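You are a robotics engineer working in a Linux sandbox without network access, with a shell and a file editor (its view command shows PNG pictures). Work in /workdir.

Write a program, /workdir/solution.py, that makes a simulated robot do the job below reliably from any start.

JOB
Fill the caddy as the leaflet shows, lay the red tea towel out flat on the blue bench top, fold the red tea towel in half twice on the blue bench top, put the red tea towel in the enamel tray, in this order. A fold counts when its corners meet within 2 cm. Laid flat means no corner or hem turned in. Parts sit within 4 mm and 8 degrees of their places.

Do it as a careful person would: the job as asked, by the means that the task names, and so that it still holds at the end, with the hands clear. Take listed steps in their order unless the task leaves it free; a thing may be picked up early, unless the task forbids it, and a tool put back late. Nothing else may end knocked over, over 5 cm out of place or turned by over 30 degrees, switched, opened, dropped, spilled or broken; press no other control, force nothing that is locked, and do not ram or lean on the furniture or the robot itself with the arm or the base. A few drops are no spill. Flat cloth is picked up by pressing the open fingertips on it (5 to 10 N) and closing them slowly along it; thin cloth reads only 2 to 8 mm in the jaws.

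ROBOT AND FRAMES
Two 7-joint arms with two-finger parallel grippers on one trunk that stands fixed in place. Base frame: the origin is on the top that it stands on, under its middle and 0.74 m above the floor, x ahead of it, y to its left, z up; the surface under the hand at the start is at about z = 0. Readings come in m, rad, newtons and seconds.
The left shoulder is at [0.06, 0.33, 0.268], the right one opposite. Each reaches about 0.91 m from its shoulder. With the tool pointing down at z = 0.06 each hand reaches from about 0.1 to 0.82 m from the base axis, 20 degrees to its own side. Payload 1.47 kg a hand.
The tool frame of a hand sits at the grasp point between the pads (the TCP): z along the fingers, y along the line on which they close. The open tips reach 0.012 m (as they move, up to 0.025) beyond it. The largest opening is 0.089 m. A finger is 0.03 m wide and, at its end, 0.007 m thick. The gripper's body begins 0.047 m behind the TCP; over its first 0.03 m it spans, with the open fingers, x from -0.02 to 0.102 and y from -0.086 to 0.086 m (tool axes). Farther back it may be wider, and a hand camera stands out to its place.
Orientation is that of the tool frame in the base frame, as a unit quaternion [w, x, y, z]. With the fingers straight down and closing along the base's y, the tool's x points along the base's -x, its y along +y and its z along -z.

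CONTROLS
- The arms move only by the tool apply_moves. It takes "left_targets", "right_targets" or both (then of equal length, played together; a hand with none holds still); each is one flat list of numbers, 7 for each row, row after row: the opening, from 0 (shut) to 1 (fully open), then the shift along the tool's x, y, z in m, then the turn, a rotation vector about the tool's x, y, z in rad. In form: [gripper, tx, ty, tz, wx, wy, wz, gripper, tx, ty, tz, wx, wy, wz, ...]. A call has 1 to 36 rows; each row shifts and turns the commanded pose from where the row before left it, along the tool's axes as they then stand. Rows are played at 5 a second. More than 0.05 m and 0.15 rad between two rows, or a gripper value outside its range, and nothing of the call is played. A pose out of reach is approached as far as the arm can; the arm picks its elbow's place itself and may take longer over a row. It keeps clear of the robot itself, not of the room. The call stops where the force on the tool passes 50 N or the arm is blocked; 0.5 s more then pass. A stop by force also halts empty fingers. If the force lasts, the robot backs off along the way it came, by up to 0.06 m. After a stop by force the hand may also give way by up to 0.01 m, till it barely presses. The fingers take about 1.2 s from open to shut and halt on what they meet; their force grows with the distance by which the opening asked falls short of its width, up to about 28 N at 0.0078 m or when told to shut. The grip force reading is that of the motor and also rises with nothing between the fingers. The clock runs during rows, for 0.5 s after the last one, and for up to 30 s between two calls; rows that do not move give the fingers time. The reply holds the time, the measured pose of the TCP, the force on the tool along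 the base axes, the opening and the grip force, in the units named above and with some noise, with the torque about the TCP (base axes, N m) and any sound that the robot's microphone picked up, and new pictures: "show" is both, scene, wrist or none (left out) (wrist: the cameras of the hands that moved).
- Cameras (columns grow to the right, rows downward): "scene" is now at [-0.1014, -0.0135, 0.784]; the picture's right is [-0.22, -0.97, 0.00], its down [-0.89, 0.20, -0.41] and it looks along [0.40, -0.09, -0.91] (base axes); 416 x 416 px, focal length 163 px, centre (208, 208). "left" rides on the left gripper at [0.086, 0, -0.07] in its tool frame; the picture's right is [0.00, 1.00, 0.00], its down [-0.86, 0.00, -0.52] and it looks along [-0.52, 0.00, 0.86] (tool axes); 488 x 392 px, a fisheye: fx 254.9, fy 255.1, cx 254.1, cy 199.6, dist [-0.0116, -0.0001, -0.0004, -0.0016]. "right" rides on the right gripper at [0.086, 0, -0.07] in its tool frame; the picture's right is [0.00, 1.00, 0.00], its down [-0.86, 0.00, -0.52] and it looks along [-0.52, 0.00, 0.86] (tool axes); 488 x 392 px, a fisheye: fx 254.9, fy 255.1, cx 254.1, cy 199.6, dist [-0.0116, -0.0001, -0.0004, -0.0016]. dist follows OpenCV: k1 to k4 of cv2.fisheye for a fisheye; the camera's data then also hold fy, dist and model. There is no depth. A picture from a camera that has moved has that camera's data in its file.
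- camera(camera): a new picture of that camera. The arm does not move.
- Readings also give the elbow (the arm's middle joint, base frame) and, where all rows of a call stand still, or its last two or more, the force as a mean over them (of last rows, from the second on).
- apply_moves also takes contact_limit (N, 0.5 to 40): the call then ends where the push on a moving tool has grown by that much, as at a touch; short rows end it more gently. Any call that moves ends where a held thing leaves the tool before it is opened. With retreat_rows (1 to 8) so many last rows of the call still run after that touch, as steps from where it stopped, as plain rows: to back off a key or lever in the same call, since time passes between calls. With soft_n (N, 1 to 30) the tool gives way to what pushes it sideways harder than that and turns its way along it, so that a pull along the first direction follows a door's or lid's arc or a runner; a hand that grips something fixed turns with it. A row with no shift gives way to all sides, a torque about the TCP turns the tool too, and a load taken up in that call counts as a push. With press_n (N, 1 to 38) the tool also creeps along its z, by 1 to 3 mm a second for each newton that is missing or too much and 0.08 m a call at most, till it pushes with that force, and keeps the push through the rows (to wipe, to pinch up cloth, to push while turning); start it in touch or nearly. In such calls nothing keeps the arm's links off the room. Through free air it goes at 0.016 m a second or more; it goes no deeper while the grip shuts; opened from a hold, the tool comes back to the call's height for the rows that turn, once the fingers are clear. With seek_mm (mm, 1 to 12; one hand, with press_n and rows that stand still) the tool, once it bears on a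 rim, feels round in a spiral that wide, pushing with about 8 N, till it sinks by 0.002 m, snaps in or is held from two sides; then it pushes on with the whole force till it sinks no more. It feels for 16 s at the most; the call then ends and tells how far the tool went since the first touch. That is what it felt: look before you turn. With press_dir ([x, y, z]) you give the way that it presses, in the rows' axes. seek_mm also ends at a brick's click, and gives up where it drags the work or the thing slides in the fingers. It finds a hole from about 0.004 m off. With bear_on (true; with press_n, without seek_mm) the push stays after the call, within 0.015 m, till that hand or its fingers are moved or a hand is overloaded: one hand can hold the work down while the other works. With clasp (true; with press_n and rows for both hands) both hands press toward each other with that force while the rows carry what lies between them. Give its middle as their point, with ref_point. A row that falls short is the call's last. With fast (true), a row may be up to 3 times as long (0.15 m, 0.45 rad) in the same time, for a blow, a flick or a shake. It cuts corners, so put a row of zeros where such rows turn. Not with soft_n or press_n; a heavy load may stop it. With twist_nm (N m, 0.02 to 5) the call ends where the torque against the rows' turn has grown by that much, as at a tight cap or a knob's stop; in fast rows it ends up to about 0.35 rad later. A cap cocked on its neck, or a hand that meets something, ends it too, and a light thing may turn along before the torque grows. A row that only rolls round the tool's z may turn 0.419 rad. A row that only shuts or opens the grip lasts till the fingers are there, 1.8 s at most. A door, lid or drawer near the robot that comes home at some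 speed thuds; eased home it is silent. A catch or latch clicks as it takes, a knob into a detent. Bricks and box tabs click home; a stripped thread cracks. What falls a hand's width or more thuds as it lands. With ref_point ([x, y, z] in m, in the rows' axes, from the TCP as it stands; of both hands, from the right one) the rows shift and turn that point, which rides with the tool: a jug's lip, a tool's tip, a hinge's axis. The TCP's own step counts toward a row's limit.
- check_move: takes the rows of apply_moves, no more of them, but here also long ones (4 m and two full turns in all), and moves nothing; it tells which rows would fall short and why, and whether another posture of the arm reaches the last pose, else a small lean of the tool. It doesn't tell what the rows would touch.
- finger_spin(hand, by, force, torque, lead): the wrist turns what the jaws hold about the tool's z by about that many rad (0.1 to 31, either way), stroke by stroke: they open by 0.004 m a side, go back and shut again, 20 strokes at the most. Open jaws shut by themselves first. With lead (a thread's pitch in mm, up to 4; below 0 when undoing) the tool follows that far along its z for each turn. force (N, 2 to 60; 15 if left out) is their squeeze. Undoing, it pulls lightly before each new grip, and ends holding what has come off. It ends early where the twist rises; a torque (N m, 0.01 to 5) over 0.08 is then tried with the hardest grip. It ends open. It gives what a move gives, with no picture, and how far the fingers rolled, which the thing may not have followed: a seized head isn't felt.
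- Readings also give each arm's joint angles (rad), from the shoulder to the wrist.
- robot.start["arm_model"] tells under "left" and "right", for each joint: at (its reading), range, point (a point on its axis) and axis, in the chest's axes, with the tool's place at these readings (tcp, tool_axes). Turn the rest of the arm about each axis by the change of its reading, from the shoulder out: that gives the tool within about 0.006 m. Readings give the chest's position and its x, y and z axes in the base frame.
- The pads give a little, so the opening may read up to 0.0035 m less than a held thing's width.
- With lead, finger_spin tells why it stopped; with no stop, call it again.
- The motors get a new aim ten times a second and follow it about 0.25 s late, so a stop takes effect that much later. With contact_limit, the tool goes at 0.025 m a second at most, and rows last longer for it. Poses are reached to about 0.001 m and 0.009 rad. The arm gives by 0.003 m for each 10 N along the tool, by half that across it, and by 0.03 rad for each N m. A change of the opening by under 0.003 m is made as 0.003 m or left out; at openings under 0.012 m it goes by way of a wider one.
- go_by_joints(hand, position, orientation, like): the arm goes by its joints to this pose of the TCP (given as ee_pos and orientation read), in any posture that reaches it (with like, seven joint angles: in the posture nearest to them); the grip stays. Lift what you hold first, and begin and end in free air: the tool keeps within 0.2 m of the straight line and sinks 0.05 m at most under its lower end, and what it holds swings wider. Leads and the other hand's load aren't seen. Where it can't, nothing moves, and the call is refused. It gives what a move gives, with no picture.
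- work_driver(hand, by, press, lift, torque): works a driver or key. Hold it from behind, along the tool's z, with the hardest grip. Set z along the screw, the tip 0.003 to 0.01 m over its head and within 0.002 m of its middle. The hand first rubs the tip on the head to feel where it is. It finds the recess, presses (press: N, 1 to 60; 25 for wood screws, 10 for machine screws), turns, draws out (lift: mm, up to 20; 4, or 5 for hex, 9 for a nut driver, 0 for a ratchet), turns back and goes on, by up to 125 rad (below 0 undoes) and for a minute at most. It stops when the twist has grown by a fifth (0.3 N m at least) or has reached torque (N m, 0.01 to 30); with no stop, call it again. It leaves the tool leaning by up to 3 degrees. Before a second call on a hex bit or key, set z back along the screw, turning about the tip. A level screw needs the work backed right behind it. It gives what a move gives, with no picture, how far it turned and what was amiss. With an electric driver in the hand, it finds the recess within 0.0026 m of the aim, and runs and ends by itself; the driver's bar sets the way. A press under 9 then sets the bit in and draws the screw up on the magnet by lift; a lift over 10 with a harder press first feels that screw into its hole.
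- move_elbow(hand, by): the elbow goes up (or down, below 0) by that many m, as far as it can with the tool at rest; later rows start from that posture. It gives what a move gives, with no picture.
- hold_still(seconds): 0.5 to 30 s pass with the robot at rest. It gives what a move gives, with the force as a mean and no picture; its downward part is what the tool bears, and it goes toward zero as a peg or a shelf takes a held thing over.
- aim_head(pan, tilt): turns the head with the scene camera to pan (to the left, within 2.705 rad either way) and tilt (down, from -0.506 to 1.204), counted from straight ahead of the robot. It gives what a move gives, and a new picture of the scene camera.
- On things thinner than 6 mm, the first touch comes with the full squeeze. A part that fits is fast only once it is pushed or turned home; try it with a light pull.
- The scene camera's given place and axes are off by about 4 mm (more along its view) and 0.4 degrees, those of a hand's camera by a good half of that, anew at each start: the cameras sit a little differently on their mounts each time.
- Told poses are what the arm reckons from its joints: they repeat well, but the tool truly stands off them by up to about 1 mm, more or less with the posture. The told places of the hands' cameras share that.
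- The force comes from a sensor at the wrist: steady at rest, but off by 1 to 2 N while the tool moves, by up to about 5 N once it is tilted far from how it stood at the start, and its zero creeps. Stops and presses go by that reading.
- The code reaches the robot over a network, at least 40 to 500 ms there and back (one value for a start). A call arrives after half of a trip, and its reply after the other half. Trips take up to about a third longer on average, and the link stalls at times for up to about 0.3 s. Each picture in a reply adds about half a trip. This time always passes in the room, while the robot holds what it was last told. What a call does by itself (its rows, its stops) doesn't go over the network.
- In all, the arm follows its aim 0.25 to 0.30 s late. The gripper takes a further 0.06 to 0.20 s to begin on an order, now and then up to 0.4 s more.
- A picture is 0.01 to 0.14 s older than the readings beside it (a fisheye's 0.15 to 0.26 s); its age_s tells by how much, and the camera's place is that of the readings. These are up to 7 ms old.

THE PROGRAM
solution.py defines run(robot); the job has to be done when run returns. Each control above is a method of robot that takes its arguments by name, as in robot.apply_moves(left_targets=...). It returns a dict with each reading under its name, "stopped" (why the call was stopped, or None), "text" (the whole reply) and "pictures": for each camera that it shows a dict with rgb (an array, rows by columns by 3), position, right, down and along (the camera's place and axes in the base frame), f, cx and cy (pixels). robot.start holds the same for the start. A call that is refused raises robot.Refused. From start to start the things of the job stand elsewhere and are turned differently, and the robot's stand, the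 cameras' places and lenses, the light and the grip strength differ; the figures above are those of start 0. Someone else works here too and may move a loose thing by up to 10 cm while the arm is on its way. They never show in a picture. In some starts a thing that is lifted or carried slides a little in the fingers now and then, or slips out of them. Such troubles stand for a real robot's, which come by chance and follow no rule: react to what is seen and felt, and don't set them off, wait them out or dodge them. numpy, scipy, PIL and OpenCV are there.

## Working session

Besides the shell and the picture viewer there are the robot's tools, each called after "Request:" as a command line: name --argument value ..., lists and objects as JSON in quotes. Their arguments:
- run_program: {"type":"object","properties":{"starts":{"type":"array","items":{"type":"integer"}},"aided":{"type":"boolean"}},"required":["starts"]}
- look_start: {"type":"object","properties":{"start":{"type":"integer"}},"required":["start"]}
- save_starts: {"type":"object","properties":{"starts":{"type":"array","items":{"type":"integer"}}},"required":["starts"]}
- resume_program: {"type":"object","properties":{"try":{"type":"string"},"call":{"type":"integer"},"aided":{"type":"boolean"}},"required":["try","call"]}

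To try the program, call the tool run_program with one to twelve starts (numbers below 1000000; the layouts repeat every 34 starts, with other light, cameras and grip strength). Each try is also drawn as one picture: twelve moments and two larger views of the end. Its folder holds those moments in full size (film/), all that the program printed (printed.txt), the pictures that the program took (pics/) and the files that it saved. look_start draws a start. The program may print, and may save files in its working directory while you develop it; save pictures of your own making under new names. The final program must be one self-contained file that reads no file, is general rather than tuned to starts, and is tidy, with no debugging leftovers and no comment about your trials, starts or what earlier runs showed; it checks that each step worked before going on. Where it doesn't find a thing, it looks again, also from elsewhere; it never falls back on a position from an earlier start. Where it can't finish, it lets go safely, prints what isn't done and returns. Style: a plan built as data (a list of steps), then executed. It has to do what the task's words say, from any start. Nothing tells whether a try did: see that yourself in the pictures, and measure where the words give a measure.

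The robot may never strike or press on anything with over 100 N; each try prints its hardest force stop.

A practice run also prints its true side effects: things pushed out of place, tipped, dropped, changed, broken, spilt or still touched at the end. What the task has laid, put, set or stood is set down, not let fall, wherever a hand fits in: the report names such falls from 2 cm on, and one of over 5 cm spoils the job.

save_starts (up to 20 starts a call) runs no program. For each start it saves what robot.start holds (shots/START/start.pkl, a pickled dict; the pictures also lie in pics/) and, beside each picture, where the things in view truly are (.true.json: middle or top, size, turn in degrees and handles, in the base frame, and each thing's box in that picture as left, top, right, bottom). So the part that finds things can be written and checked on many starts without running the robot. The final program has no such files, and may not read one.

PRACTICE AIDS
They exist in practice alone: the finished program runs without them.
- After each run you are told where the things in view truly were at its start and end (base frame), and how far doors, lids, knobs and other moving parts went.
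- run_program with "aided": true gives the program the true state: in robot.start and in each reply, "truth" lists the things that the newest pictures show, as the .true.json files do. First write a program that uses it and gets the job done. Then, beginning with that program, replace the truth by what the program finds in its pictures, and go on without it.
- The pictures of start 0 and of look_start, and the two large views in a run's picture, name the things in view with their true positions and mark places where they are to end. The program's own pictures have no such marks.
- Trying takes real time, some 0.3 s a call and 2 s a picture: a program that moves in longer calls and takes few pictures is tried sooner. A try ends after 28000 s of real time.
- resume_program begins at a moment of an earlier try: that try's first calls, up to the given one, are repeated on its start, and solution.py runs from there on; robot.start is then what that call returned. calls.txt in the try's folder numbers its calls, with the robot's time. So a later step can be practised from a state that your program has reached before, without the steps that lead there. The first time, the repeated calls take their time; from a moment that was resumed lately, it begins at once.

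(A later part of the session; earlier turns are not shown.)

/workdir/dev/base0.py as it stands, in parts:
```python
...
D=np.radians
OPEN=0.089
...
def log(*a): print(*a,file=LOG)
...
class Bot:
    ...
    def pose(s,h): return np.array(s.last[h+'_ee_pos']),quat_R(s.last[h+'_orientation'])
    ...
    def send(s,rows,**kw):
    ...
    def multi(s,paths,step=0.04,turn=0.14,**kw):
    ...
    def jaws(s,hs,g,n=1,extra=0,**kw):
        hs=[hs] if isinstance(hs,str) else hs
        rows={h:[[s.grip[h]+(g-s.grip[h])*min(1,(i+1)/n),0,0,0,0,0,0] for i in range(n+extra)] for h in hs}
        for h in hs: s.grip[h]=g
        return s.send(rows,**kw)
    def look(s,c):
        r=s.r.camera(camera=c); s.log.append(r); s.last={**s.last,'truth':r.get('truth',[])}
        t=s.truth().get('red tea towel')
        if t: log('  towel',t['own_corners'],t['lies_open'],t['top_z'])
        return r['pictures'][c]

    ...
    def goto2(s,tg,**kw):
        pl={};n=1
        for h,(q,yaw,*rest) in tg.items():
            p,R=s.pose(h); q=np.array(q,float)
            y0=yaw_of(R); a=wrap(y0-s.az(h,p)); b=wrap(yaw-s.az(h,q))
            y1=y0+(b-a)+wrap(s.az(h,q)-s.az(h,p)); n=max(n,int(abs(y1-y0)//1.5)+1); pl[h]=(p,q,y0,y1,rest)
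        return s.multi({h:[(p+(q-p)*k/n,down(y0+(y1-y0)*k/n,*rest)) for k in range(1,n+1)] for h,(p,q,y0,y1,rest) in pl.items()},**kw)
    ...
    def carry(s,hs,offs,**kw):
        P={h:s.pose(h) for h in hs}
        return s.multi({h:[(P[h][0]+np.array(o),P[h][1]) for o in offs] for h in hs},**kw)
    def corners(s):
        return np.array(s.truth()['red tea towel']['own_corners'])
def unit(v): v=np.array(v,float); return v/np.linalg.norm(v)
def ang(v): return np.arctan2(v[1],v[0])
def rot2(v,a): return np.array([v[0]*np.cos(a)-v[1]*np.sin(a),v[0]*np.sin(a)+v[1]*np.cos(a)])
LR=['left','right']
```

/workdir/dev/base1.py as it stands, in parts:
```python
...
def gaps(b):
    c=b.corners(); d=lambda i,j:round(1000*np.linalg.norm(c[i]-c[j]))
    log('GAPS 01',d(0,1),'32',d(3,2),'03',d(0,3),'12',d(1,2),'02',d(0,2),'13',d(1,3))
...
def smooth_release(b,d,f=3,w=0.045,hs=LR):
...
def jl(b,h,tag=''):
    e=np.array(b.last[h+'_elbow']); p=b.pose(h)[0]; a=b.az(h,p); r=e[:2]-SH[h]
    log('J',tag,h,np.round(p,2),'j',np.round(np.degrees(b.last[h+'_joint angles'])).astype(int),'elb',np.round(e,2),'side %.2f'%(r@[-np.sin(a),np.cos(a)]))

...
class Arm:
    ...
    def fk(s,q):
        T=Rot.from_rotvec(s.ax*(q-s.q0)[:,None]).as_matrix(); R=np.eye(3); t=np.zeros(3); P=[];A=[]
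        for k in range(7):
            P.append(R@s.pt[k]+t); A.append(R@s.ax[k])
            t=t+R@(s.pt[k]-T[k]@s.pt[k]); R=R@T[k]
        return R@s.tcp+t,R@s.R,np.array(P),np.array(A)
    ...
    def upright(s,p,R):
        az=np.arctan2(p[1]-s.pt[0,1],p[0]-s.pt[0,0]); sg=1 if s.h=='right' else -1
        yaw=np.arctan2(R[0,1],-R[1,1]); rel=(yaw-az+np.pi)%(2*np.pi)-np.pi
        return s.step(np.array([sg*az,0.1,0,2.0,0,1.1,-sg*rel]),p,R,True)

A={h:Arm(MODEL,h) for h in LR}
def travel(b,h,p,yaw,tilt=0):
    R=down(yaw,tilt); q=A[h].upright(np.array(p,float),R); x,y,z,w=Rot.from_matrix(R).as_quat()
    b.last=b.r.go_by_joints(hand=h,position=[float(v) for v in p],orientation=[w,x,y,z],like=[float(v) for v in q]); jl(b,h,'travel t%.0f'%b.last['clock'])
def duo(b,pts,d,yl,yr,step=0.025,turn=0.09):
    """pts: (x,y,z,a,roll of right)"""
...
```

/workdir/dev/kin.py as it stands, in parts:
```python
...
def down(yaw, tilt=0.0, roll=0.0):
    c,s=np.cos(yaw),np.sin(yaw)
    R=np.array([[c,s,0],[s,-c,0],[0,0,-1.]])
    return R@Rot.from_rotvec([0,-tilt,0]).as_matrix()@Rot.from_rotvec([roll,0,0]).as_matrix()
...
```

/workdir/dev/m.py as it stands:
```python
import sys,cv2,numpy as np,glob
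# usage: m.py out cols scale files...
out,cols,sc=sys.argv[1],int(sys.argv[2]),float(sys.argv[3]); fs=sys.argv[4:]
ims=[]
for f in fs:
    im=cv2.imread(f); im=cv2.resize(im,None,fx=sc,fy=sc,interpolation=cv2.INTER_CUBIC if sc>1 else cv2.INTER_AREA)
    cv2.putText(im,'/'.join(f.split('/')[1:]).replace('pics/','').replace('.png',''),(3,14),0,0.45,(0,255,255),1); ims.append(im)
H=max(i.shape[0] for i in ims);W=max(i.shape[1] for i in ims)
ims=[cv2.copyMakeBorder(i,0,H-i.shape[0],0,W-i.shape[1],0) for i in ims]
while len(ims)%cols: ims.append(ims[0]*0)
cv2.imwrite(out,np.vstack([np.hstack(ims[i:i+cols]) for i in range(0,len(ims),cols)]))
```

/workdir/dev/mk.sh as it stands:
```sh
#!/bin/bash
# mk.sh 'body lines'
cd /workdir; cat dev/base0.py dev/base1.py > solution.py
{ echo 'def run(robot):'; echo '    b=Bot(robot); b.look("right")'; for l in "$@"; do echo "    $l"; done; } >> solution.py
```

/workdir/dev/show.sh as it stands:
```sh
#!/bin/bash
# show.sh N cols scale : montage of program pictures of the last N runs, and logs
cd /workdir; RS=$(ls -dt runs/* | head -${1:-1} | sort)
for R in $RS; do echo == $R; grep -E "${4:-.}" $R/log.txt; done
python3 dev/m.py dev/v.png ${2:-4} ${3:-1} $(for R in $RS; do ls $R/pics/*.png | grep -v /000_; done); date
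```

```bash
cd /workdir && cat >> dev/base1.py <<'EOF'
def pinch3(b,tg,w,f,z=0.032,dw=0.005):
    """tg: hand->(anchor xy, direction to the edge, yaw); the inner finger stays put"""
    for h in tg: b.grip[h]=w/OPEN
    b.goto2({h:([*(p+n*w/2),z+0.02],y) for h,(p,n,y) in tg.items()})
    b.goto2({h:([*(p+n*w/2),z],y) for h,(p,n,y) in tg.items()},step=0.02)
    k=int(np.ceil((w-0.018)/dw)); ws=[w]*5+list(np.linspace(w,0.018,k+1)[1:])+[0,0,0]; rows={}
    for h,(p,n,y) in tg.items():
        R=b.pose(h)[1]; b.grip[h]=0
        rows[h]=[[x/OPEN,*(R.T@np.array([*(n*(max(x,0.002)-max(px,0.002))/2),0])),0,0,0] for px,x in zip([w]+ws,ws)]
    return b.send(rows,press_n=f)
def grab3(b,tg,w,f,need,z=0.032):
    todo=list(tg)
    for k in range(3):
        pinch3(b,{h:tg[h] for h in todo},w+0.003*k,f,z=z)
        b.carry(todo,[[0,0,0.012]]); b.look('right')
        log('STAT',[b.last[h+'_gripper_width'] for h in tg],[b.last[h+'_finger_force'] for h in tg])
        todo=[h for h in todo if b.last[h+'_gripper_width']<need]
        if not todo: break
def duo2(b,pts,yl,yr,step=0.025,turn=0.09,hold=0):
    """pts: (x,y,ztip,a,d,roll left,roll right); rolls about the fingertips"""
    Q=[]; pts=np.array([b.duo]+[list(p) for p in pts],float); b.duo=pts[-1]
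    for a,c in zip(pts,pts[1:]):
        n=int(max(abs(c[[3,5,6]]-a[[3,5,6]]))//D(15))+1; Q+=[a+(c-a)*k/n for k in range(1,n+1)]
    P={h:[] for h in LR}
    for x,y,z,a,d,rl,rr in Q+[Q[-1]]*hold:
        e=np.array([np.cos(a),np.sin(a),0])
        for h,s,r,yy in(('left',1,rl,yl),('right',-1,rr,yr)):
            R=Rot.from_rotvec(-r*e).as_matrix()@down(a+yy)
            P[h].append((np.array([x,y,z])+s*e*d/2-0.026*R[:,2],R))
    b.multi(P,step=step,turn=turn)
    for h in LR: jl(b,h)
def start_duo(b):
    pl,pr=b.pose('left')[0],b.pose('right')[0]; c=(pl+pr)/2; d=np.linalg.norm((pl-pr)[:2])
    b.duo=[c[0],c[1],c[2]-0.026,ang(pl-pr),d,0,0]; return d
def op1(b,w=0.038,f=10,T=0.052,ins=0.022,xl=0.27,rho=D(-30),pull=0.005,lead=0.008,f2=3):
    c=b.corners()[:,:2]; e=unit(c[0]-c[1]); n=rot2(e,np.pi/2); a=ang(e)
    tg={'left':(c[0]-ins*e-T*n,n,a+np.pi),'right':(c[1]+ins*e-T*n,n,a)}
    for h in LR: travel(b,h,[*tg[h][0],0.12],tg[h][2])
    grab3(b,tg,w,f,0.001); d=start_duo(b)+pull
    L=0.45-T; y=-0.245; q=D(90); Y=(np.pi,0)
    duo2(b,[(0.39,-0.17,0.11,D(25),d,0,0),(0.39,-0.2,0.23,D(60),d,0,0),(0.36,-0.23,0.38,q,d,D(10),D(5)),(xl,y,L+0.05,q,d,D(20),D(10))],*Y,hold=5); b.look('scene'); b.look('right')
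    duo2(b,[(xl,y,L+0.015,q,d,D(20),D(10)),(xl+0.03,y,L-0.015,q,d,D(15),D(10)),(xl+0.10,y,L-0.065,q,d,D(10),D(5)),(xl+0.30,y,L-0.255,q,d,0,0)],*Y,step=0.015); b.look('right'); b.look('left')
    c=b.corners()[:,:2]; m=(c[3]+c[2])/2; e=unit(c[3]-c[2]); n=rot2(e,np.pi/2); a=ang(e); d-=pull/2
    at=lambda s,z,r:(*(m-s*n),z,a,d,r,r)
    duo2(b,[at(0.2,L-0.27,0),at(0.11,0.075,rho),at(T+lead,0.035,rho)],*Y,step=0.015); b.look('right')
    duo2(b,[at(T+lead-0.003,0.012,rho),at(T,0.006,0)],*Y,step=0.01); b.look('right')
    smooth_release(b,n,f=f2)
    travel(b,'left',[0.4,0.15,0.2],D(-30)); travel(b,'right',[0.42,y,0.18],0)
    b.look('right'); gaps(b)
EOF
dev/mk.sh "op1(b)"
```

```text
(no output)
```

Request:
resume_program --try "runs/016_start29" --call 41 --aided true

```text
start 29: the program ran to its end; ended at 113 s after 23 calls; force stops 0; side effects: none; picture: runs/027_start29/film.png
truly, at the start (base frame, m): sauce caddy middle [0.47, -0.767, 0.017], turned 97.0 degrees; tomato sauce bottle middle [0.312, -0.599, 0.065], turned 175.0 degrees; mustard bottle middle [0.34, -0.731, 0.065], turned 67.0 degrees; relish bottle middle [0.268, -0.766, 0.065], turned -162.0 degrees; salt pot middle [0.19, -0.567, 0.035], turned 131.0 degrees; pepper pot middle [0.412, -0.597, 0.035], turned -53.0 degrees; herb pot middle [0.237, -0.688, 0.035], turned -180.0 degrees; red tea towel middle [0.381, -0.293, 0.003], its own corners [[0.452, -0.25, 0.002], [0.188, -0.098, 0.004], [0.37, -0.319, 0.002], [0.569, -0.489, 0.004]], 72% lying open; blue bench top top [0.24, -0.3, 0.0], turned 90.0 degrees; towel tray top [0.395, 0.045, 0.004], turned 90.0 degrees; enamel tray middle [0.395, 0.045, 0.015], turned 90.0 degrees; leaflet middle [0.049, -0.667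, 0.133], turned 92.0 degrees
truly, at the end (base frame, m): sauce caddy middle [0.47, -0.767, 0.017], turned 97.0 degrees; tomato sauce bottle middle [0.312, -0.599, 0.065], turned 175.0 degrees; mustard bottle middle [0.34, -0.731, 0.065], turned 67.0 degrees; relish bottle middle [0.268, -0.766, 0.065], turned -162.0 degrees; salt pot middle [0.19, -0.567, 0.035], turned 131.0 degrees; pepper pot middle [0.412, -0.597, 0.035], turned -53.0 degrees; herb pot middle [0.237, -0.688, 0.035], turned -180.0 degrees; red tea towel middle [0.377, -0.25, 0.003], its own corners [[0.272, -0.096, 0.003], [0.315, -0.404, 0.003], [0.26, -0.396, 0.001], [0.264, -0.098, 0.001]], 51% lying open; blue bench top top [0.24, -0.3, 0.0], turned 90.0 degrees; towel tray top [0.395, 0.045, 0.004], turned 90.0 degrees; enamel tray middle [0.395, 0.045, 0.015], turned 90.0 degrees
```

```bash
cd /workdir && dev/show.sh 1 4 0.9 'towel|STAT|GAPS|>>|^J'
```

```text
== runs/027_start29
  towel [[0.529, -0.076, 0.001], [0.219, -0.081, 0.001], [0.212, -0.533, 0.001], [0.523, -0.529, 0.001]] 0.97 0.006
J travel t74 left [ 0.51 -0.13  0.12] j [  43   39    3   79   -2   62 -132] elb [0.22 0.17 0.46] side 0.01
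J travel t76 right [ 0.24 -0.13  0.12] j [ 46 -32   1 165   1  47  47] elb [-0.02 -0.41  0.54] side 0.00
  towel [[0.53, -0.112, 0.001], [0.218, -0.117, 0.001], [0.211, -0.532, 0.001], [0.522, -0.529, 0.001]] 0.92 0.024
STAT [0.0022, 0.0022] [27.8, 28.3]
J  left [ 0.26 -0.11  0.47] j [ 68   0   8  80 -20  94 -17] elb [0.07 0.28 0.56] side -0.01
J  right [ 0.27 -0.38  0.47] j [ 45 -58 -19 114 -22 112 -67] elb [-0.09 -0.5   0.47] side -0.20
  towel [[0.273, -0.088, 0.434], [0.271, -0.404, 0.432], [0.28, -0.404, 0.043], [0.259, -0.101, 0.046]] 0.05 0.464
  towel [[0.273, -0.088, 0.434], [0.271, -0.404, 0.432], [0.275, -0.403, 0.043], [0.263, -0.1, 0.047]] 0.05 0.464
J  left [ 0.57 -0.11  0.17] j [ 44  46  -6  60   5  74 -51] elb [0.24 0.16 0.43] side -0.01
J  right [ 0.57 -0.38  0.17] j [ 112  -29 -109  111  -32   62  -74] elb [ 0.16 -0.46  0.52] side -0.12
  towel [[0.569, -0.09, 0.13], [0.57, -0.406, 0.129], [0.287, -0.403, 0.001], [0.268, -0.097, 0.001]] 0.68 0.16
  towel [[0.569, -0.09, 0.13], [0.57, -0.406, 0.129], [0.287, -0.403, 0.001], [0.268, -0.097, 0.001]] 0.68 0.16
J  left [ 0.34 -0.11  0.06] j [ 46  37   2  95  23  69 -51] elb [0.21 0.17 0.47] side 0.04
J  right [ 0.36 -0.38  0.06] j [ 106  -27 -111  134  -28   71  -76] elb [ 0.15 -0.46  0.52] side -0.12
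  towel [[0.314, -0.091, 0.034], [0.335, -0.403, 0.026], [0.287, -0.403, 0.001], [0.268, -0.097, 0.001]] 0.51 0.049
J  left [ 0.32 -0.11  0.03] j [ 67  26  -8 118   6  36 -31] elb [0.14 0.17 0.51] side -0.01
J  right [ 0.34 -0.38  0.03] j [ 52 -23 -73 164 -45  31 -72] elb [ 0.04 -0.44  0.54] side -0.11
  towel [[0.305, -0.093, 0.002], [0.325, -0.405, 0.003], [0.275, -0.401, 0.001], [0.268, -0.097, 0.001]] 0.5 0.022
J travel t111 left [0.4  0.15 0.2 ] j [ 29 -14  -1 137   0  58  -2] elb [0.04 0.34 0.56] side 0.00
J travel t113 right [ 0.42 -0.24  0.18] j [ 13 -16   0 142   0  54  14] elb [ 0.03 -0.34  0.56] side -0.00
  towel [[0.272, -0.096, 0.003], [0.315, -0.404, 0.003], [0.26, -0.396, 0.001], [0.264, -0.098, 0.001]] 0.51 0.027
GAPS 01 311 32 298 03 8 12 56 02 300 13 310
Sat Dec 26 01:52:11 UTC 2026
```

View /workdir/dev/v.png

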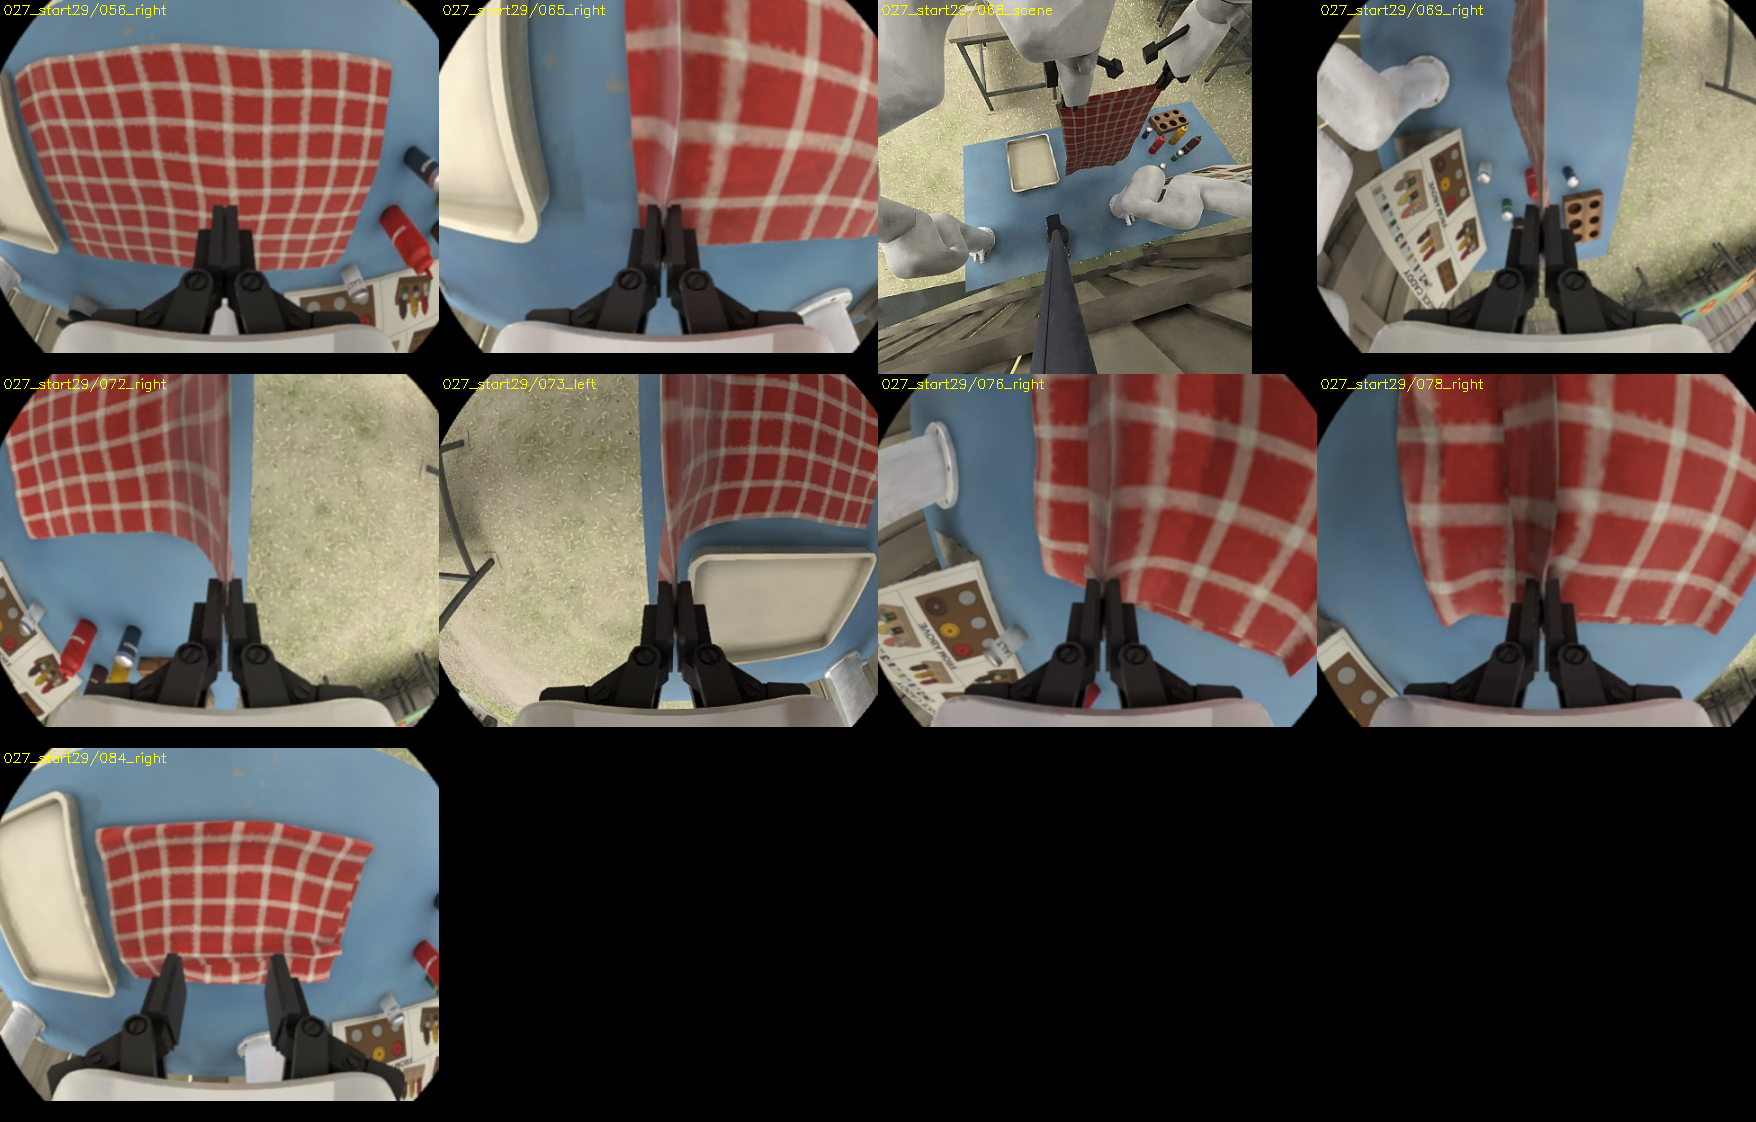

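```bash
cd /workdir && tail -3 runs/027_start29/calls.txt && cat >> dev/base1.py <<'EOF'
def drag(b,h,p,d,f,yaw=0,step=0.005):
    c0=b.corners()
    b.grip[h]=0
    b.goto2({h:([*p,0.06],yaw)}); b.goto2({h:([*p,0.034],yaw)},step=0.02)
    n=int(np.linalg.norm(d)/step)+1; R=down(yaw)
    b.send({h:[[0]*7]*5+[[0,*(R.T@np.array([*d,0])/n),0,0,0]]*n},press_n=f)
    F=b.last[h+'_ft_force']
    b.carry([h],[[0,0,0.05]]); b.look(h); c=b.corners()
    log('DRAG',np.round(p,3),np.round(np.array(d)*1000),f,'F',F,'moved',np.round((c-c0)[:,:2]*1000).astype(int).tolist())
EOF
dev/mk.sh "h='right'" "drag(b,h,b.corners()[1,:2]+[0.012,0.025],[-0.03,0],3)" "drag(b,h,b.corners()[1,:2]+[0.02,0.025],[-0.02,0],3)" "drag(b,h,b.corners()[0,:2]+[0.03,-0.03],[-0.02,0],2)" "drag(b,h,b.corners()[0,:2]+[0.03,-0.03],[0.02,0],2)" "drag(b,h,b.corners()[0,:2]+[0.03,-0.03],[-0.02,0],6)" "drag(b,h,b.corners()[0,:2]+[0.03,-0.03],[0,0.015],3)" "drag(b,h,b.corners()[0,:2]+[0.03,-0.03],[0,-0.015],3)" "drag(b,h,b.corners()[0,:2]+[0.03,-0.03],[0.02,0],1)" "travel(b,'right',[0.42,-0.25,0.18],0); b.look(h); gaps(b)"
```

```text
62 110.6 s go_by_joints
63 113.2 s go_by_joints
64 113.3 s camera
```

Request:
resume_program --try "runs/027_start29" --call 64 --aided true

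```text
start 29: the program ran to its end; ended at 162 s after 43 calls; force stops 0; side effects: none; picture: runs/028_start29/film.png
truly, at the start (base frame, m): sauce caddy middle [0.47, -0.767, 0.017], turned 97.0 degrees; tomato sauce bottle middle [0.312, -0.599, 0.065], turned 175.0 degrees; mustard bottle middle [0.34, -0.731, 0.065], turned 67.0 degrees; relish bottle middle [0.268, -0.766, 0.065], turned -162.0 degrees; salt pot middle [0.19, -0.567, 0.035], turned 131.0 degrees; pepper pot middle [0.412, -0.597, 0.035], turned -53.0 degrees; herb pot middle [0.237, -0.688, 0.035], turned -180.0 degrees; red tea towel middle [0.381, -0.293, 0.003], its own corners [[0.452, -0.25, 0.002], [0.188, -0.098, 0.004], [0.37, -0.319, 0.002], [0.569, -0.489, 0.004]], 72% lying open; blue bench top top [0.24, -0.3, 0.0], turned 90.0 degrees; towel tray top [0.395, 0.045, 0.004], turned 90.0 degrees; enamel tray middle [0.395, 0.045, 0.015], turned 90.0 degrees; leaflet middle [0.049, -0.667, 0.133], turned 92.0 degrees
truly, at the end (base frame, m): sauce caddy middle [0.47, -0.767, 0.017], turned 97.0 degrees; tomato sauce bottle middle [0.312, -0.599, 0.065], turned 175.0 degrees; mustard bottle middle [0.34, -0.731, 0.065], turned 67.0 degrees; relish bottle middle [0.268, -0.766, 0.065], turned -162.0 degrees; salt pot middle [0.19, -0.567, 0.035], turned 131.0 degrees; pepper pot middle [0.412, -0.597, 0.035], turned -53.0 degrees; herb pot middle [0.237, -0.688, 0.035], turned -180.0 degrees; red tea towel middle [0.336, -0.243, 0.003], its own corners [[0.253, -0.076, 0.002], [0.24, -0.385, 0.003], [0.198, -0.382, 0.001], [0.247, -0.076, 0.001]], 52% lying open; blue bench top top [0.24, -0.3, 0.0], turned 90.0 degrees; towel tray top [0.395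, 0.045, 0.004], turned 90.0 degrees; enamel tray middle [0.395, 0.045, 0.015], turned 90.0 degrees
```

```bash
cd /workdir && dev/show.sh 1 5 0.7 'DRAG|GAPS|>>'
```

```text
== runs/028_start29
DRAG [ 0.327 -0.379] [-30.   0.] 3 F [0.9, 0.0, 2.6] moved [[4, 8], [-45, 7], [-16, 4], [4, 9]]
DRAG [ 0.29  -0.372] [-20.   0.] 3 F [0.9, 0.4, 2.8] moved [[2, 2], [-21, 2], [-25, 5], [2, 4]]
DRAG [ 0.308 -0.116] [-20.   0.] 2 F [0.7, -0.3, 2.6] moved [[-14, 0], [0, -2], [-4, -2], [-12, -1]]
DRAG [ 0.294 -0.116] [20.  0.] 2 F [-0.6, 0.3, 1.4] moved [[6, 2], [0, 0], [0, 0], [7, 2]]
DRAG [ 0.3   -0.114] [-20.   0.] 6 F [1.9, 0.1, 6.2] moved [[-18, 0], [0, -1], [-2, -2], [-19, -1]]
DRAG [ 0.282 -0.114] [ 0. 15.] 3 F [0.1, -1.1, 3.5] moved [[0, 14], [-8, 13], [-15, 9], [0, 15]]
DRAG [ 0.282 -0.1  ] [  0. -15.] 3 F [0.1, 0.6, 2.9] moved [[1, -6], [-1, 0], [0, 0], [1, -6]]
DRAG [ 0.283 -0.106] [20.  0.] 1 F [-0.2, 0.3, -0.1] moved [[0, 0], [0, 0], [0, 0], [0, 0]]
GAPS 01 309 32 310 03 6 12 42 02 311 13 309
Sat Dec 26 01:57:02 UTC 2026
```

View /workdir/dev/v.png

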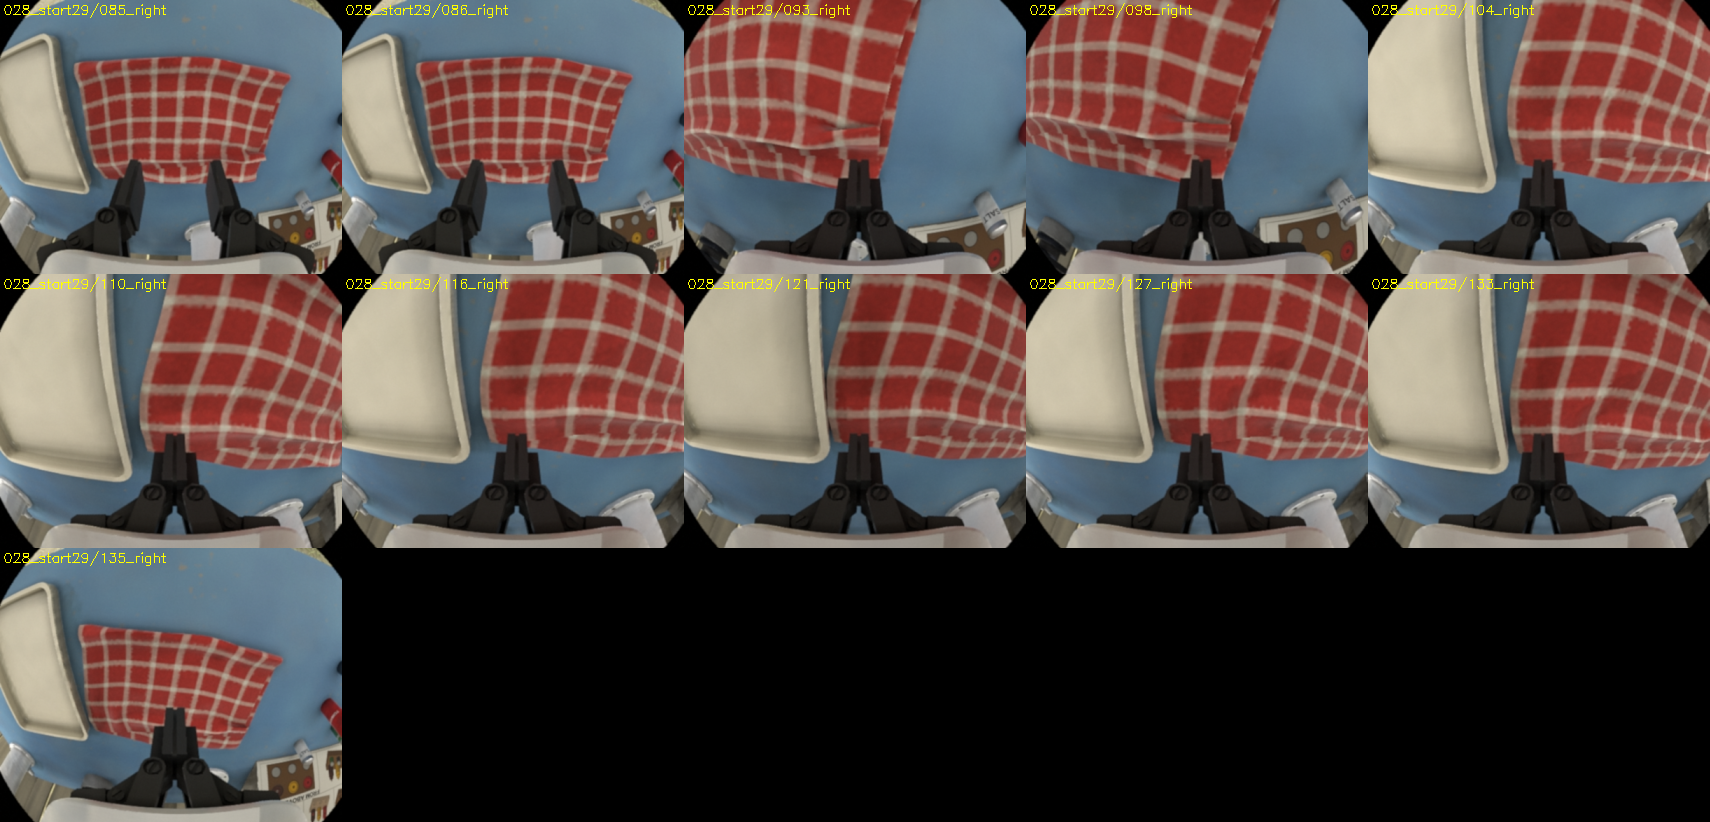

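```bash
cd /workdir && cat >> dev/base1.py <<'EOF'
def swung(arm,p,R,side):
    q=arm.upright(p,R); az=np.arctan2(p[1]-arm.pt[0,1],p[0]-arm.pt[0,0]); n=np.array([-np.sin(az),np.cos(az),0])
    for i in range(60):
        p0,R0,P,Ax=arm.fk(q); e=np.r_[p-p0,Rot.from_matrix(R@R0.T).as_rotvec(),np.clip(side-(P[3]-P[1])@n,-0.02,0.02)]
        if np.abs(e).max()<3e-4: break
        J=np.vstack([np.cross(Ax,p0-P).T,Ax.T,np.r_[np.cross(Ax[:3],P[3]-P[:3])@n,0,0,0,0]])
        d=J.T@np.linalg.solve(J@J.T+1e-4*np.eye(7),e); q=q+d*min(1,0.2/np.abs(d).max())
    return q
def travel(b,h,p,yaw,tilt=0,side=0):
    R=down(yaw,tilt); q=swung(A[h],np.array(p,float),R,side); x,y,z,w=Rot.from_matrix(R).as_quat()
    b.last=b.r.go_by_joints(hand=h,position=[float(v) for v in p],orientation=[w,x,y,z],like=[float(v) for v in q]); jl(b,h,'travel t%.0f'%b.last['clock'])
def spread(b,tg,w,f=6):
    rows={}; ws=[0]*4+list(np.linspace(0.015,w,7))+[w]
    for h,(p,n,y) in tg.items():
        R=b.pose(h)[1]; b.grip[h]=w/OPEN
        rows[h]=[[x/OPEN,*(R.T@np.array([*(n*(x-px)/2),0])),0,0,0] for px,x in zip([0]+ws,ws)]
    b.send(rows,press_n=f); b.carry(list(tg),[[0,0,0.025]])
def statA(b,trials,ins=0.03):
    first=True; IJ={'left':(1,2,1),'right':(0,3,-1)}
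    for w,f,bias in trials:
        c=b.corners()[:,:2]; tg={}
        for h,(i,j,sg) in IJ.items():
            u=unit(c[i]-c[j]); v=rot2(u,np.pi/2)
            tg[h]=((c[i]+c[j])/2-sg*ins*v+(bias+w/2)*u,-u,ang(-v))
        if first:
            travel(b,'right',[*tg['right'][0],0.1],tg['right'][2],side=-0.2); travel(b,'left',[tg['left'][0][0]+0.03,-0.12,0.1],tg['left'][2]); first=False
            b.goto2({'left':([*tg['left'][0],0.08],tg['left'][2])}); b.look('scene')
        pinch3(b,tg,w,f)
        b.carry(LR,[[0,0,0.012]]); b.look('right'); c2=b.corners()[:,:2]; o=[]
        for h,(i,j,sg) in IJ.items():
            p=b.pose(h)[0][:2]; u=-tg[h][1]
            o.append('len0 %.0f anch %.0f mov %.0f diff %.0f w %.1f F %.0f'%(1000*np.linalg.norm(c[i]-c[j]),1000*(c2[i]-p)@u,1000*(p-c2[j])@u,1000*(c2[j]+c2[i]-2*p)@u,1000*b.last[h+'_gripper_width'],b.last[h+'_finger_force']))
        log('STAT',w,f,bias,' | '.join(o))
        spread(b,tg,w+0.012); b.last['truth']=b.r.camera(camera='right')['truth']
EOF
dev/mk.sh "statA(b,[(0.038,10,bi) for bi in (0,0.003,-0.003,0.006,-0.006,0)]+[(0.046,10,bi) for bi in (0,0.003,-0.003)]+[(0.032,10,bi) for bi in (0,0.003,-0.003)])"
```

```text
(no output)
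```

Request:
resume_program --try "runs/016_start29" --call 41 --aided true

```text
start 29: the program ran to its end; ended at 203 s after 101 calls; force stops 0; side effects: red towel is still touched; picture: runs/029_start29/film.png
truly, at the start (base frame, m): sauce caddy middle [0.47, -0.767, 0.017], turned 97.0 degrees; tomato sauce bottle middle [0.312, -0.599, 0.065], turned 175.0 degrees; mustard bottle middle [0.34, -0.731, 0.065], turned 67.0 degrees; relish bottle middle [0.268, -0.766, 0.065], turned -162.0 degrees; salt pot middle [0.19, -0.567, 0.035], turned 131.0 degrees; pepper pot middle [0.412, -0.597, 0.035], turned -53.0 degrees; herb pot middle [0.237, -0.688, 0.035], turned -180.0 degrees; red tea towel middle [0.381, -0.293, 0.003], its own corners [[0.452, -0.25, 0.002], [0.188, -0.098, 0.004], [0.37, -0.319, 0.002], [0.569, -0.489, 0.004]], 72% lying open; blue bench top top [0.24, -0.3, 0.0], turned 90.0 degrees; towel tray top [0.395, 0.045, 0.004], turned 90.0 degrees; enamel tray middle [0.395, 0.045, 0.015], turned 90.0 degrees; leaflet middle [0.049, -0.667, 0.133], turned 92.0 degrees
truly, at the end (base frame, m): sauce caddy middle [0.47, -0.767, 0.017], turned 97.0 degrees; tomato sauce bottle middle [0.312, -0.599, 0.065], turned 175.0 degrees; mustard bottle middle [0.34, -0.731, 0.065], turned 67.0 degrees; relish bottle middle [0.268, -0.766, 0.065], turned -162.0 degrees; pepper pot middle [0.412, -0.597, 0.035], turned -53.0 degrees; red tea towel middle [0.378, -0.306, 0.004], its own corners [[0.549, -0.13, 0.001], [0.237, -0.093, 0.001], [0.241, -0.514, 0.001], [0.552, -0.461, 0.001]], 84% lying open; blue bench top top [0.24, -0.3, 0.0], turned 90.0 degrees; towel tray top [0.395, 0.045, 0.004], turned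 90.0 degrees; enamel tray middle [0.395, 0.045, 0.015], turned 90.0 degrees; leaflet middle [0.049, -0.667, 0.133], turned 92.0 degrees
```

```bash
cd /workdir && dev/show.sh 1 7 0.5 'STAT|GAPS|>>|^J'
```

```text
== runs/029_start29
J travel t73 right [ 0.5  -0.28  0.1 ] j [-74  43  86 130 -52  60  44] elb [ 0.17 -0.51  0.48] side -0.19
J travel t75 left [ 0.28 -0.12  0.1 ] j [ 62  16   2 120  -1  45  64] elb [0.12 0.21 0.54] side 0.00
STAT 0.038 10 0 len0 452 anch 203 mov 212 diff -9 w 2.2 F 28 | len0 453 anch 209 mov 203 diff 6 w 2.2 F 28
STAT 0.038 10 0.003 len0 426 anch 194 mov 227 diff -32 w 2.2 F 28 | len0 446 anch 192 mov 220 diff -29 w 1.1 F 9
STAT 0.038 10 -0.003 len0 423 anch 186 mov 208 diff -22 w 2.2 F 28 | len0 412 anch 193 mov 222 diff -29 w 2.2 F 28
STAT 0.038 10 0.006 len0 401 anch 178 mov 224 diff -47 w 2.2 F 28 | len0 415 anch 174 mov 218 diff -44 w 2.2 F 27
STAT 0.038 10 -0.006 len0 406 anch 191 mov 211 diff -20 w 2.2 F 28 | len0 408 anch 191 mov 182 diff 9 w 2.2 F 28
STAT 0.038 10 0 len0 411 anch 199 mov 210 diff -11 w 1.9 F 28 | len0 405 anch 183 mov 189 diff -6 w 2.2 F 28
STAT 0.046 10 0 len0 417 anch 184 mov 226 diff -42 w 2.2 F 27 | len0 410 anch 183 mov 182 diff 1 w 2.2 F 28
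STAT 0.046 10 0.003 len0 424 anch 184 mov 228 diff -43 w 2.2 F 28 | len0 409 anch 180 mov 184 diff -4 w 2.2 F 28
STAT 0.046 10 -0.003 len0 426 anch 192 mov 227 diff -36 w 2.2 F 10 | len0 407 anch 183 mov 180 diff 3 w 2.2 F 28
STAT 0.032 10 0 len0 427 anch 194 mov 221 diff -27 w 2.2 F 28 | len0 406 anch 182 mov 191 diff -9 w 0.0 F 0
STAT 0.032 10 0.003 len0 417 anch 188 mov 230 diff -43 w 0.0 F 0 | len0 390 anch 180 mov 181 diff -1 w 0.0 F 19
STAT 0.032 10 -0.003 len0 418 anch 194 mov 222 diff -27 w 2.2 F 28 | len0 364 anch 170 mov 160 diff 10 w 3.0 F 7
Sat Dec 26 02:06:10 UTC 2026
```

View /workdir/dev/v.png

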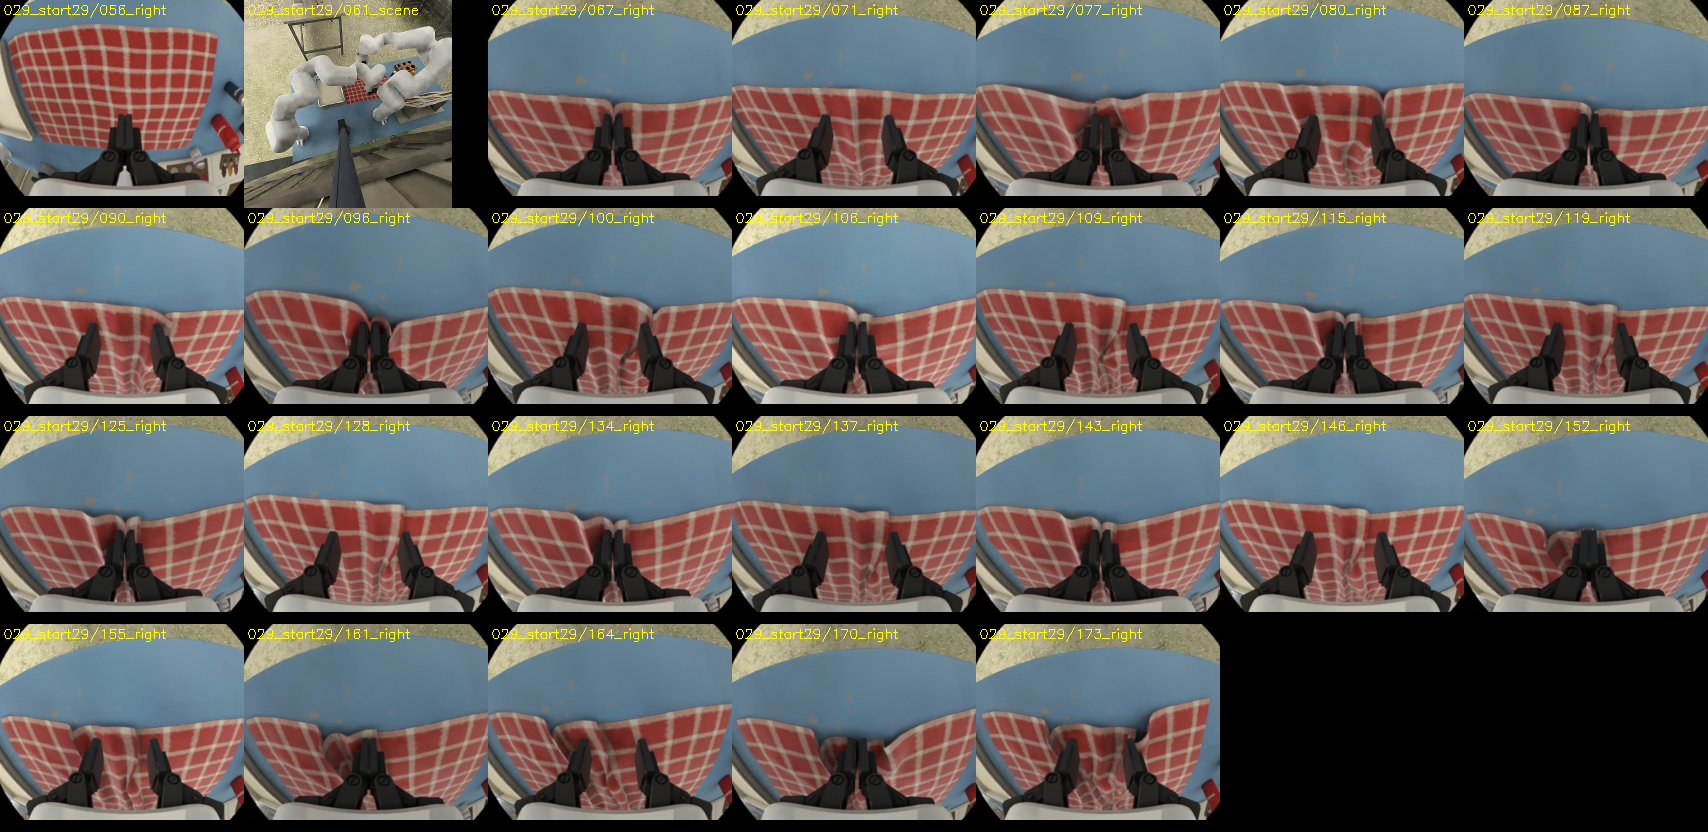

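```bash
cd /workdir && cat >> dev/base1.py <<'EOF'
def duo2(b,pts,yl,yr,step=0.025,turn=0.09,hold=0):
    """pts: (x,y,ztip,a,d,roll left,roll right); rolls about the fingertips"""
    Q=[]; pts=np.array([b.duo]+[list(p) for p in pts],float); pts[0,3]+=round((pts[1,3]-pts[0,3])/(2*np.pi))*2*np.pi; b.duo=pts[-1]
    for a,c in zip(pts,pts[1:]):
        n=int(max(abs(c[[3,5,6]]-a[[3,5,6]]))//D(15))+1; Q+=[a+(c-a)*k/n for k in range(1,n+1)]
    P={h:[] for h in LR}
    for x,y,z,a,d,rl,rr in Q+[Q[-1]]*hold:
        e=np.array([np.cos(a),np.sin(a),0])
        for h,s,r,yy in(('left',1,rl,yl),('right',-1,rr,yr)):
            R=Rot.from_rotvec(-r*e).as_matrix()@down(a+yy)
            P[h].append((np.array([x,y,z])+s*e*d/2-0.026*R[:,2],R))
    b.multi(P,step=step,turn=turn)
    for h in LR: jl(b,h)
def mid_stat(b,IJ,u):
    c=b.corners()[:,:2]; o=[]
    for h,(i,j) in IJ.items():
        p=b.pose(h)[0][:2]; o.append('%s %.0f %.0f diff %.0f'%(h,1000*(c[i]-p)@u,1000*(p-c[j])@u,1000*(c[j]+c[i]-2*p)@u))
    log('STAT',' | '.join(o))
def letgo(b,d,w=0.03):
    b.jaws(LR,w/OPEN,extra=1); b.carry(LR,[[*(d*0.015),0.012],[*(d*0.015),0.07]],step=0.02)
def approach(b,tg):
    travel(b,'right',[*tg['right'][0],0.1],tg['right'][2],side=-0.2); travel(b,'left',[tg['left'][0][0],tg['left'][0][1]+0.12,0.1],tg['left'][2])
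    b.goto2({'left':([*tg['left'][0],0.07],tg['left'][2])})
def survey(b,m):
    travel(b,'left',[0.35,0.15,0.15],D(-30)); travel(b,'right',[m[0]+0.05,m[1],0.18],0); b.look('right'); gaps(b)
def opA(b,w=0.038,f=10,bias=0,ins=0.03,pull=0.004,xe=0.49,y=-0.24,drag=0.04):
    c=b.corners()[:,:2]; tg={}
    for h,(i,j,sg) in {'left':(1,2,1),'right':(0,3,-1)}.items():
        u=unit(c[i]-c[j]); v=rot2(u,np.pi/2); tg[h]=((c[i]+c[j])/2-sg*ins*v+(bias+w/2)*u,-u,ang(-v))
    approach(b,tg); grab3(b,tg,w,f,0.001); mid_stat(b,{'left':(1,2),'right':(0,3)},u)
    d=start_duo(b)+pull; x0,y0,_,a=b.duo[:4]; L=0.225-w/2; q=D(90); Y=(np.pi,np.pi); xs=xe-0.225-drag+0.02; a=a%(2*np.pi)
    duo2(b,[(x0,y0+0.02,0.08,a,d,0,0),(x0,y+0.02,L+0.03,a-D(40),d,0,0),(x0-0.03,y,L+0.03,q,d,0,0),(xs+0.03,y,L+0.03,q,d,0,0)],*Y,hold=3); b.look('right'); gaps(b)
    duo2(b,[(xs+0.03,y,L+0.008,q,d,0,0),(xs+0.06,y,L-0.02,q,d,0,0),(xs+0.12,y,L-0.06,q,d,0,0),(xe-0.01,y,0.025,q,d,0,0),(xe+0.03,y,0.008,q,d,0,0)],*Y,step=0.015); b.look('right')
    letgo(b,np.array([1.,0])); survey(b,[xe-0.1,y])
def opB(b,w=0.042,f=12,bias=0,ins=0.025,pull=0.003,ye=-0.27,drag=0.04):
    c=b.corners()[:,:2]; k1=(c[0]+c[3])/2; k2=(c[1]+c[2])/2
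    k1=(c[0]+c[1])/2; k2=(c[2]+c[3])/2
    k1,k2=sorted([(c[0]+c[3])/2,(c[1]+c[2])/2],key=lambda p:-p[1]); u=unit(k1-k2); v=rot2(u,np.pi/2); m=(k1+k2)/2+(bias+w/2)*u
    tg={'left':(m-ins*v,-u,ang(v)),'right':(m-(0.222-ins)*v,-u,ang(-v))}
    approach(b,tg); grab3(b,tg,w,f,0.003,z=0.036); mid_stat(b,{'left':(1,0),'right':(2,3)},u)
    d=start_duo(b)+pull; x0,y0,_,a=b.duo[:4]; L=0.155-w/2; q=np.pi; Y=(0,np.pi); ys=ye+0.155+drag-0.02; x=0.38
    duo2(b,[(x0,y0+0.03,0.08,q,d,0,0),(x,y0+0.08,L+0.03,q,d,0,0),(x,ys,L+0.03,q,d,0,0)],*Y,hold=3); b.look('right'); gaps(b)
    duo2(b,[(x,ys,L+0.008,q,d,0,0),(x,ys-0.03,L-0.02,q,d,0,0),(x,ys-0.08,L-0.055,q,d,0,0),(x,ye+0.03,0.028,q,d,0,0),(x,ye,0.012,q,d,0,0)],*Y,step=0.015); b.look('right')
    letgo(b,np.array([0,-1.])); b.carry(['left'],[[0,0.12,0]]); survey(b,[x,ye+0.08])
EOF
dev/mk.sh "opA(b)" "opB(b)"
```

```text
(no output)
```

Request:
resume_program --try "runs/016_start29" --call 41 --aided true

```text
start 29: the program ran to its end; ended at 144 s after 41 calls; force stops 0; side effects: none; picture: runs/030_start29/film.png
truly, at the start (base frame, m): sauce caddy middle [0.47, -0.767, 0.017], turned 97.0 degrees; tomato sauce bottle middle [0.312, -0.599, 0.065], turned 175.0 degrees; mustard bottle middle [0.34, -0.731, 0.065], turned 67.0 degrees; relish bottle middle [0.268, -0.766, 0.065], turned -162.0 degrees; salt pot middle [0.19, -0.567, 0.035], turned 131.0 degrees; pepper pot middle [0.412, -0.597, 0.035], turned -53.0 degrees; herb pot middle [0.237, -0.688, 0.035], turned -180.0 degrees; red tea towel middle [0.381, -0.293, 0.003], its own corners [[0.452, -0.25, 0.002], [0.188, -0.098, 0.004], [0.37, -0.319, 0.002], [0.569, -0.489, 0.004]], 72% lying open; blue bench top top [0.24,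 -0.3, 0.0], turned 90.0 degrees; towel tray top [0.395, 0.045, 0.004], turned 90.0 degrees; enamel tray middle [0.395, 0.045, 0.015], turned 90.0 degrees; leaflet middle [0.049, -0.667, 0.133], turned 92.0 degrees
truly, at the end (base frame, m): sauce caddy middle [0.47, -0.767, 0.017], turned 97.0 degrees; tomato sauce bottle middle [0.312, -0.599, 0.065], turned 175.0 degrees; mustard bottle middle [0.34, -0.731, 0.065], turned 67.0 degrees; relish bottle middle [0.268, -0.766, 0.065], turned -162.0 degrees; salt pot middle [0.19, -0.567, 0.035], turned 131.0 degrees; pepper pot middle [0.412, -0.597, 0.035], turned -53.0 degrees; herb pot middle [0.237, -0.688, 0.035], turned -180.0 degrees; red tea towel middle [0.374, -0.221, 0.008], its own corners [[0.27, -0.134, 0.001], [0.285, -0.128, 0.005], [0.259, -0.147, 0.001], [0.27, -0.19, 0.001]], 27% lying open; blue bench top top [0.24, -0.3, 0.0], turned 90.0 degrees; towel tray top [0.395, 0.045, 0.004], turned 90.0 degrees; enamel tray middle [0.395, 0.045, 0.015], turned 90.0 degrees
```

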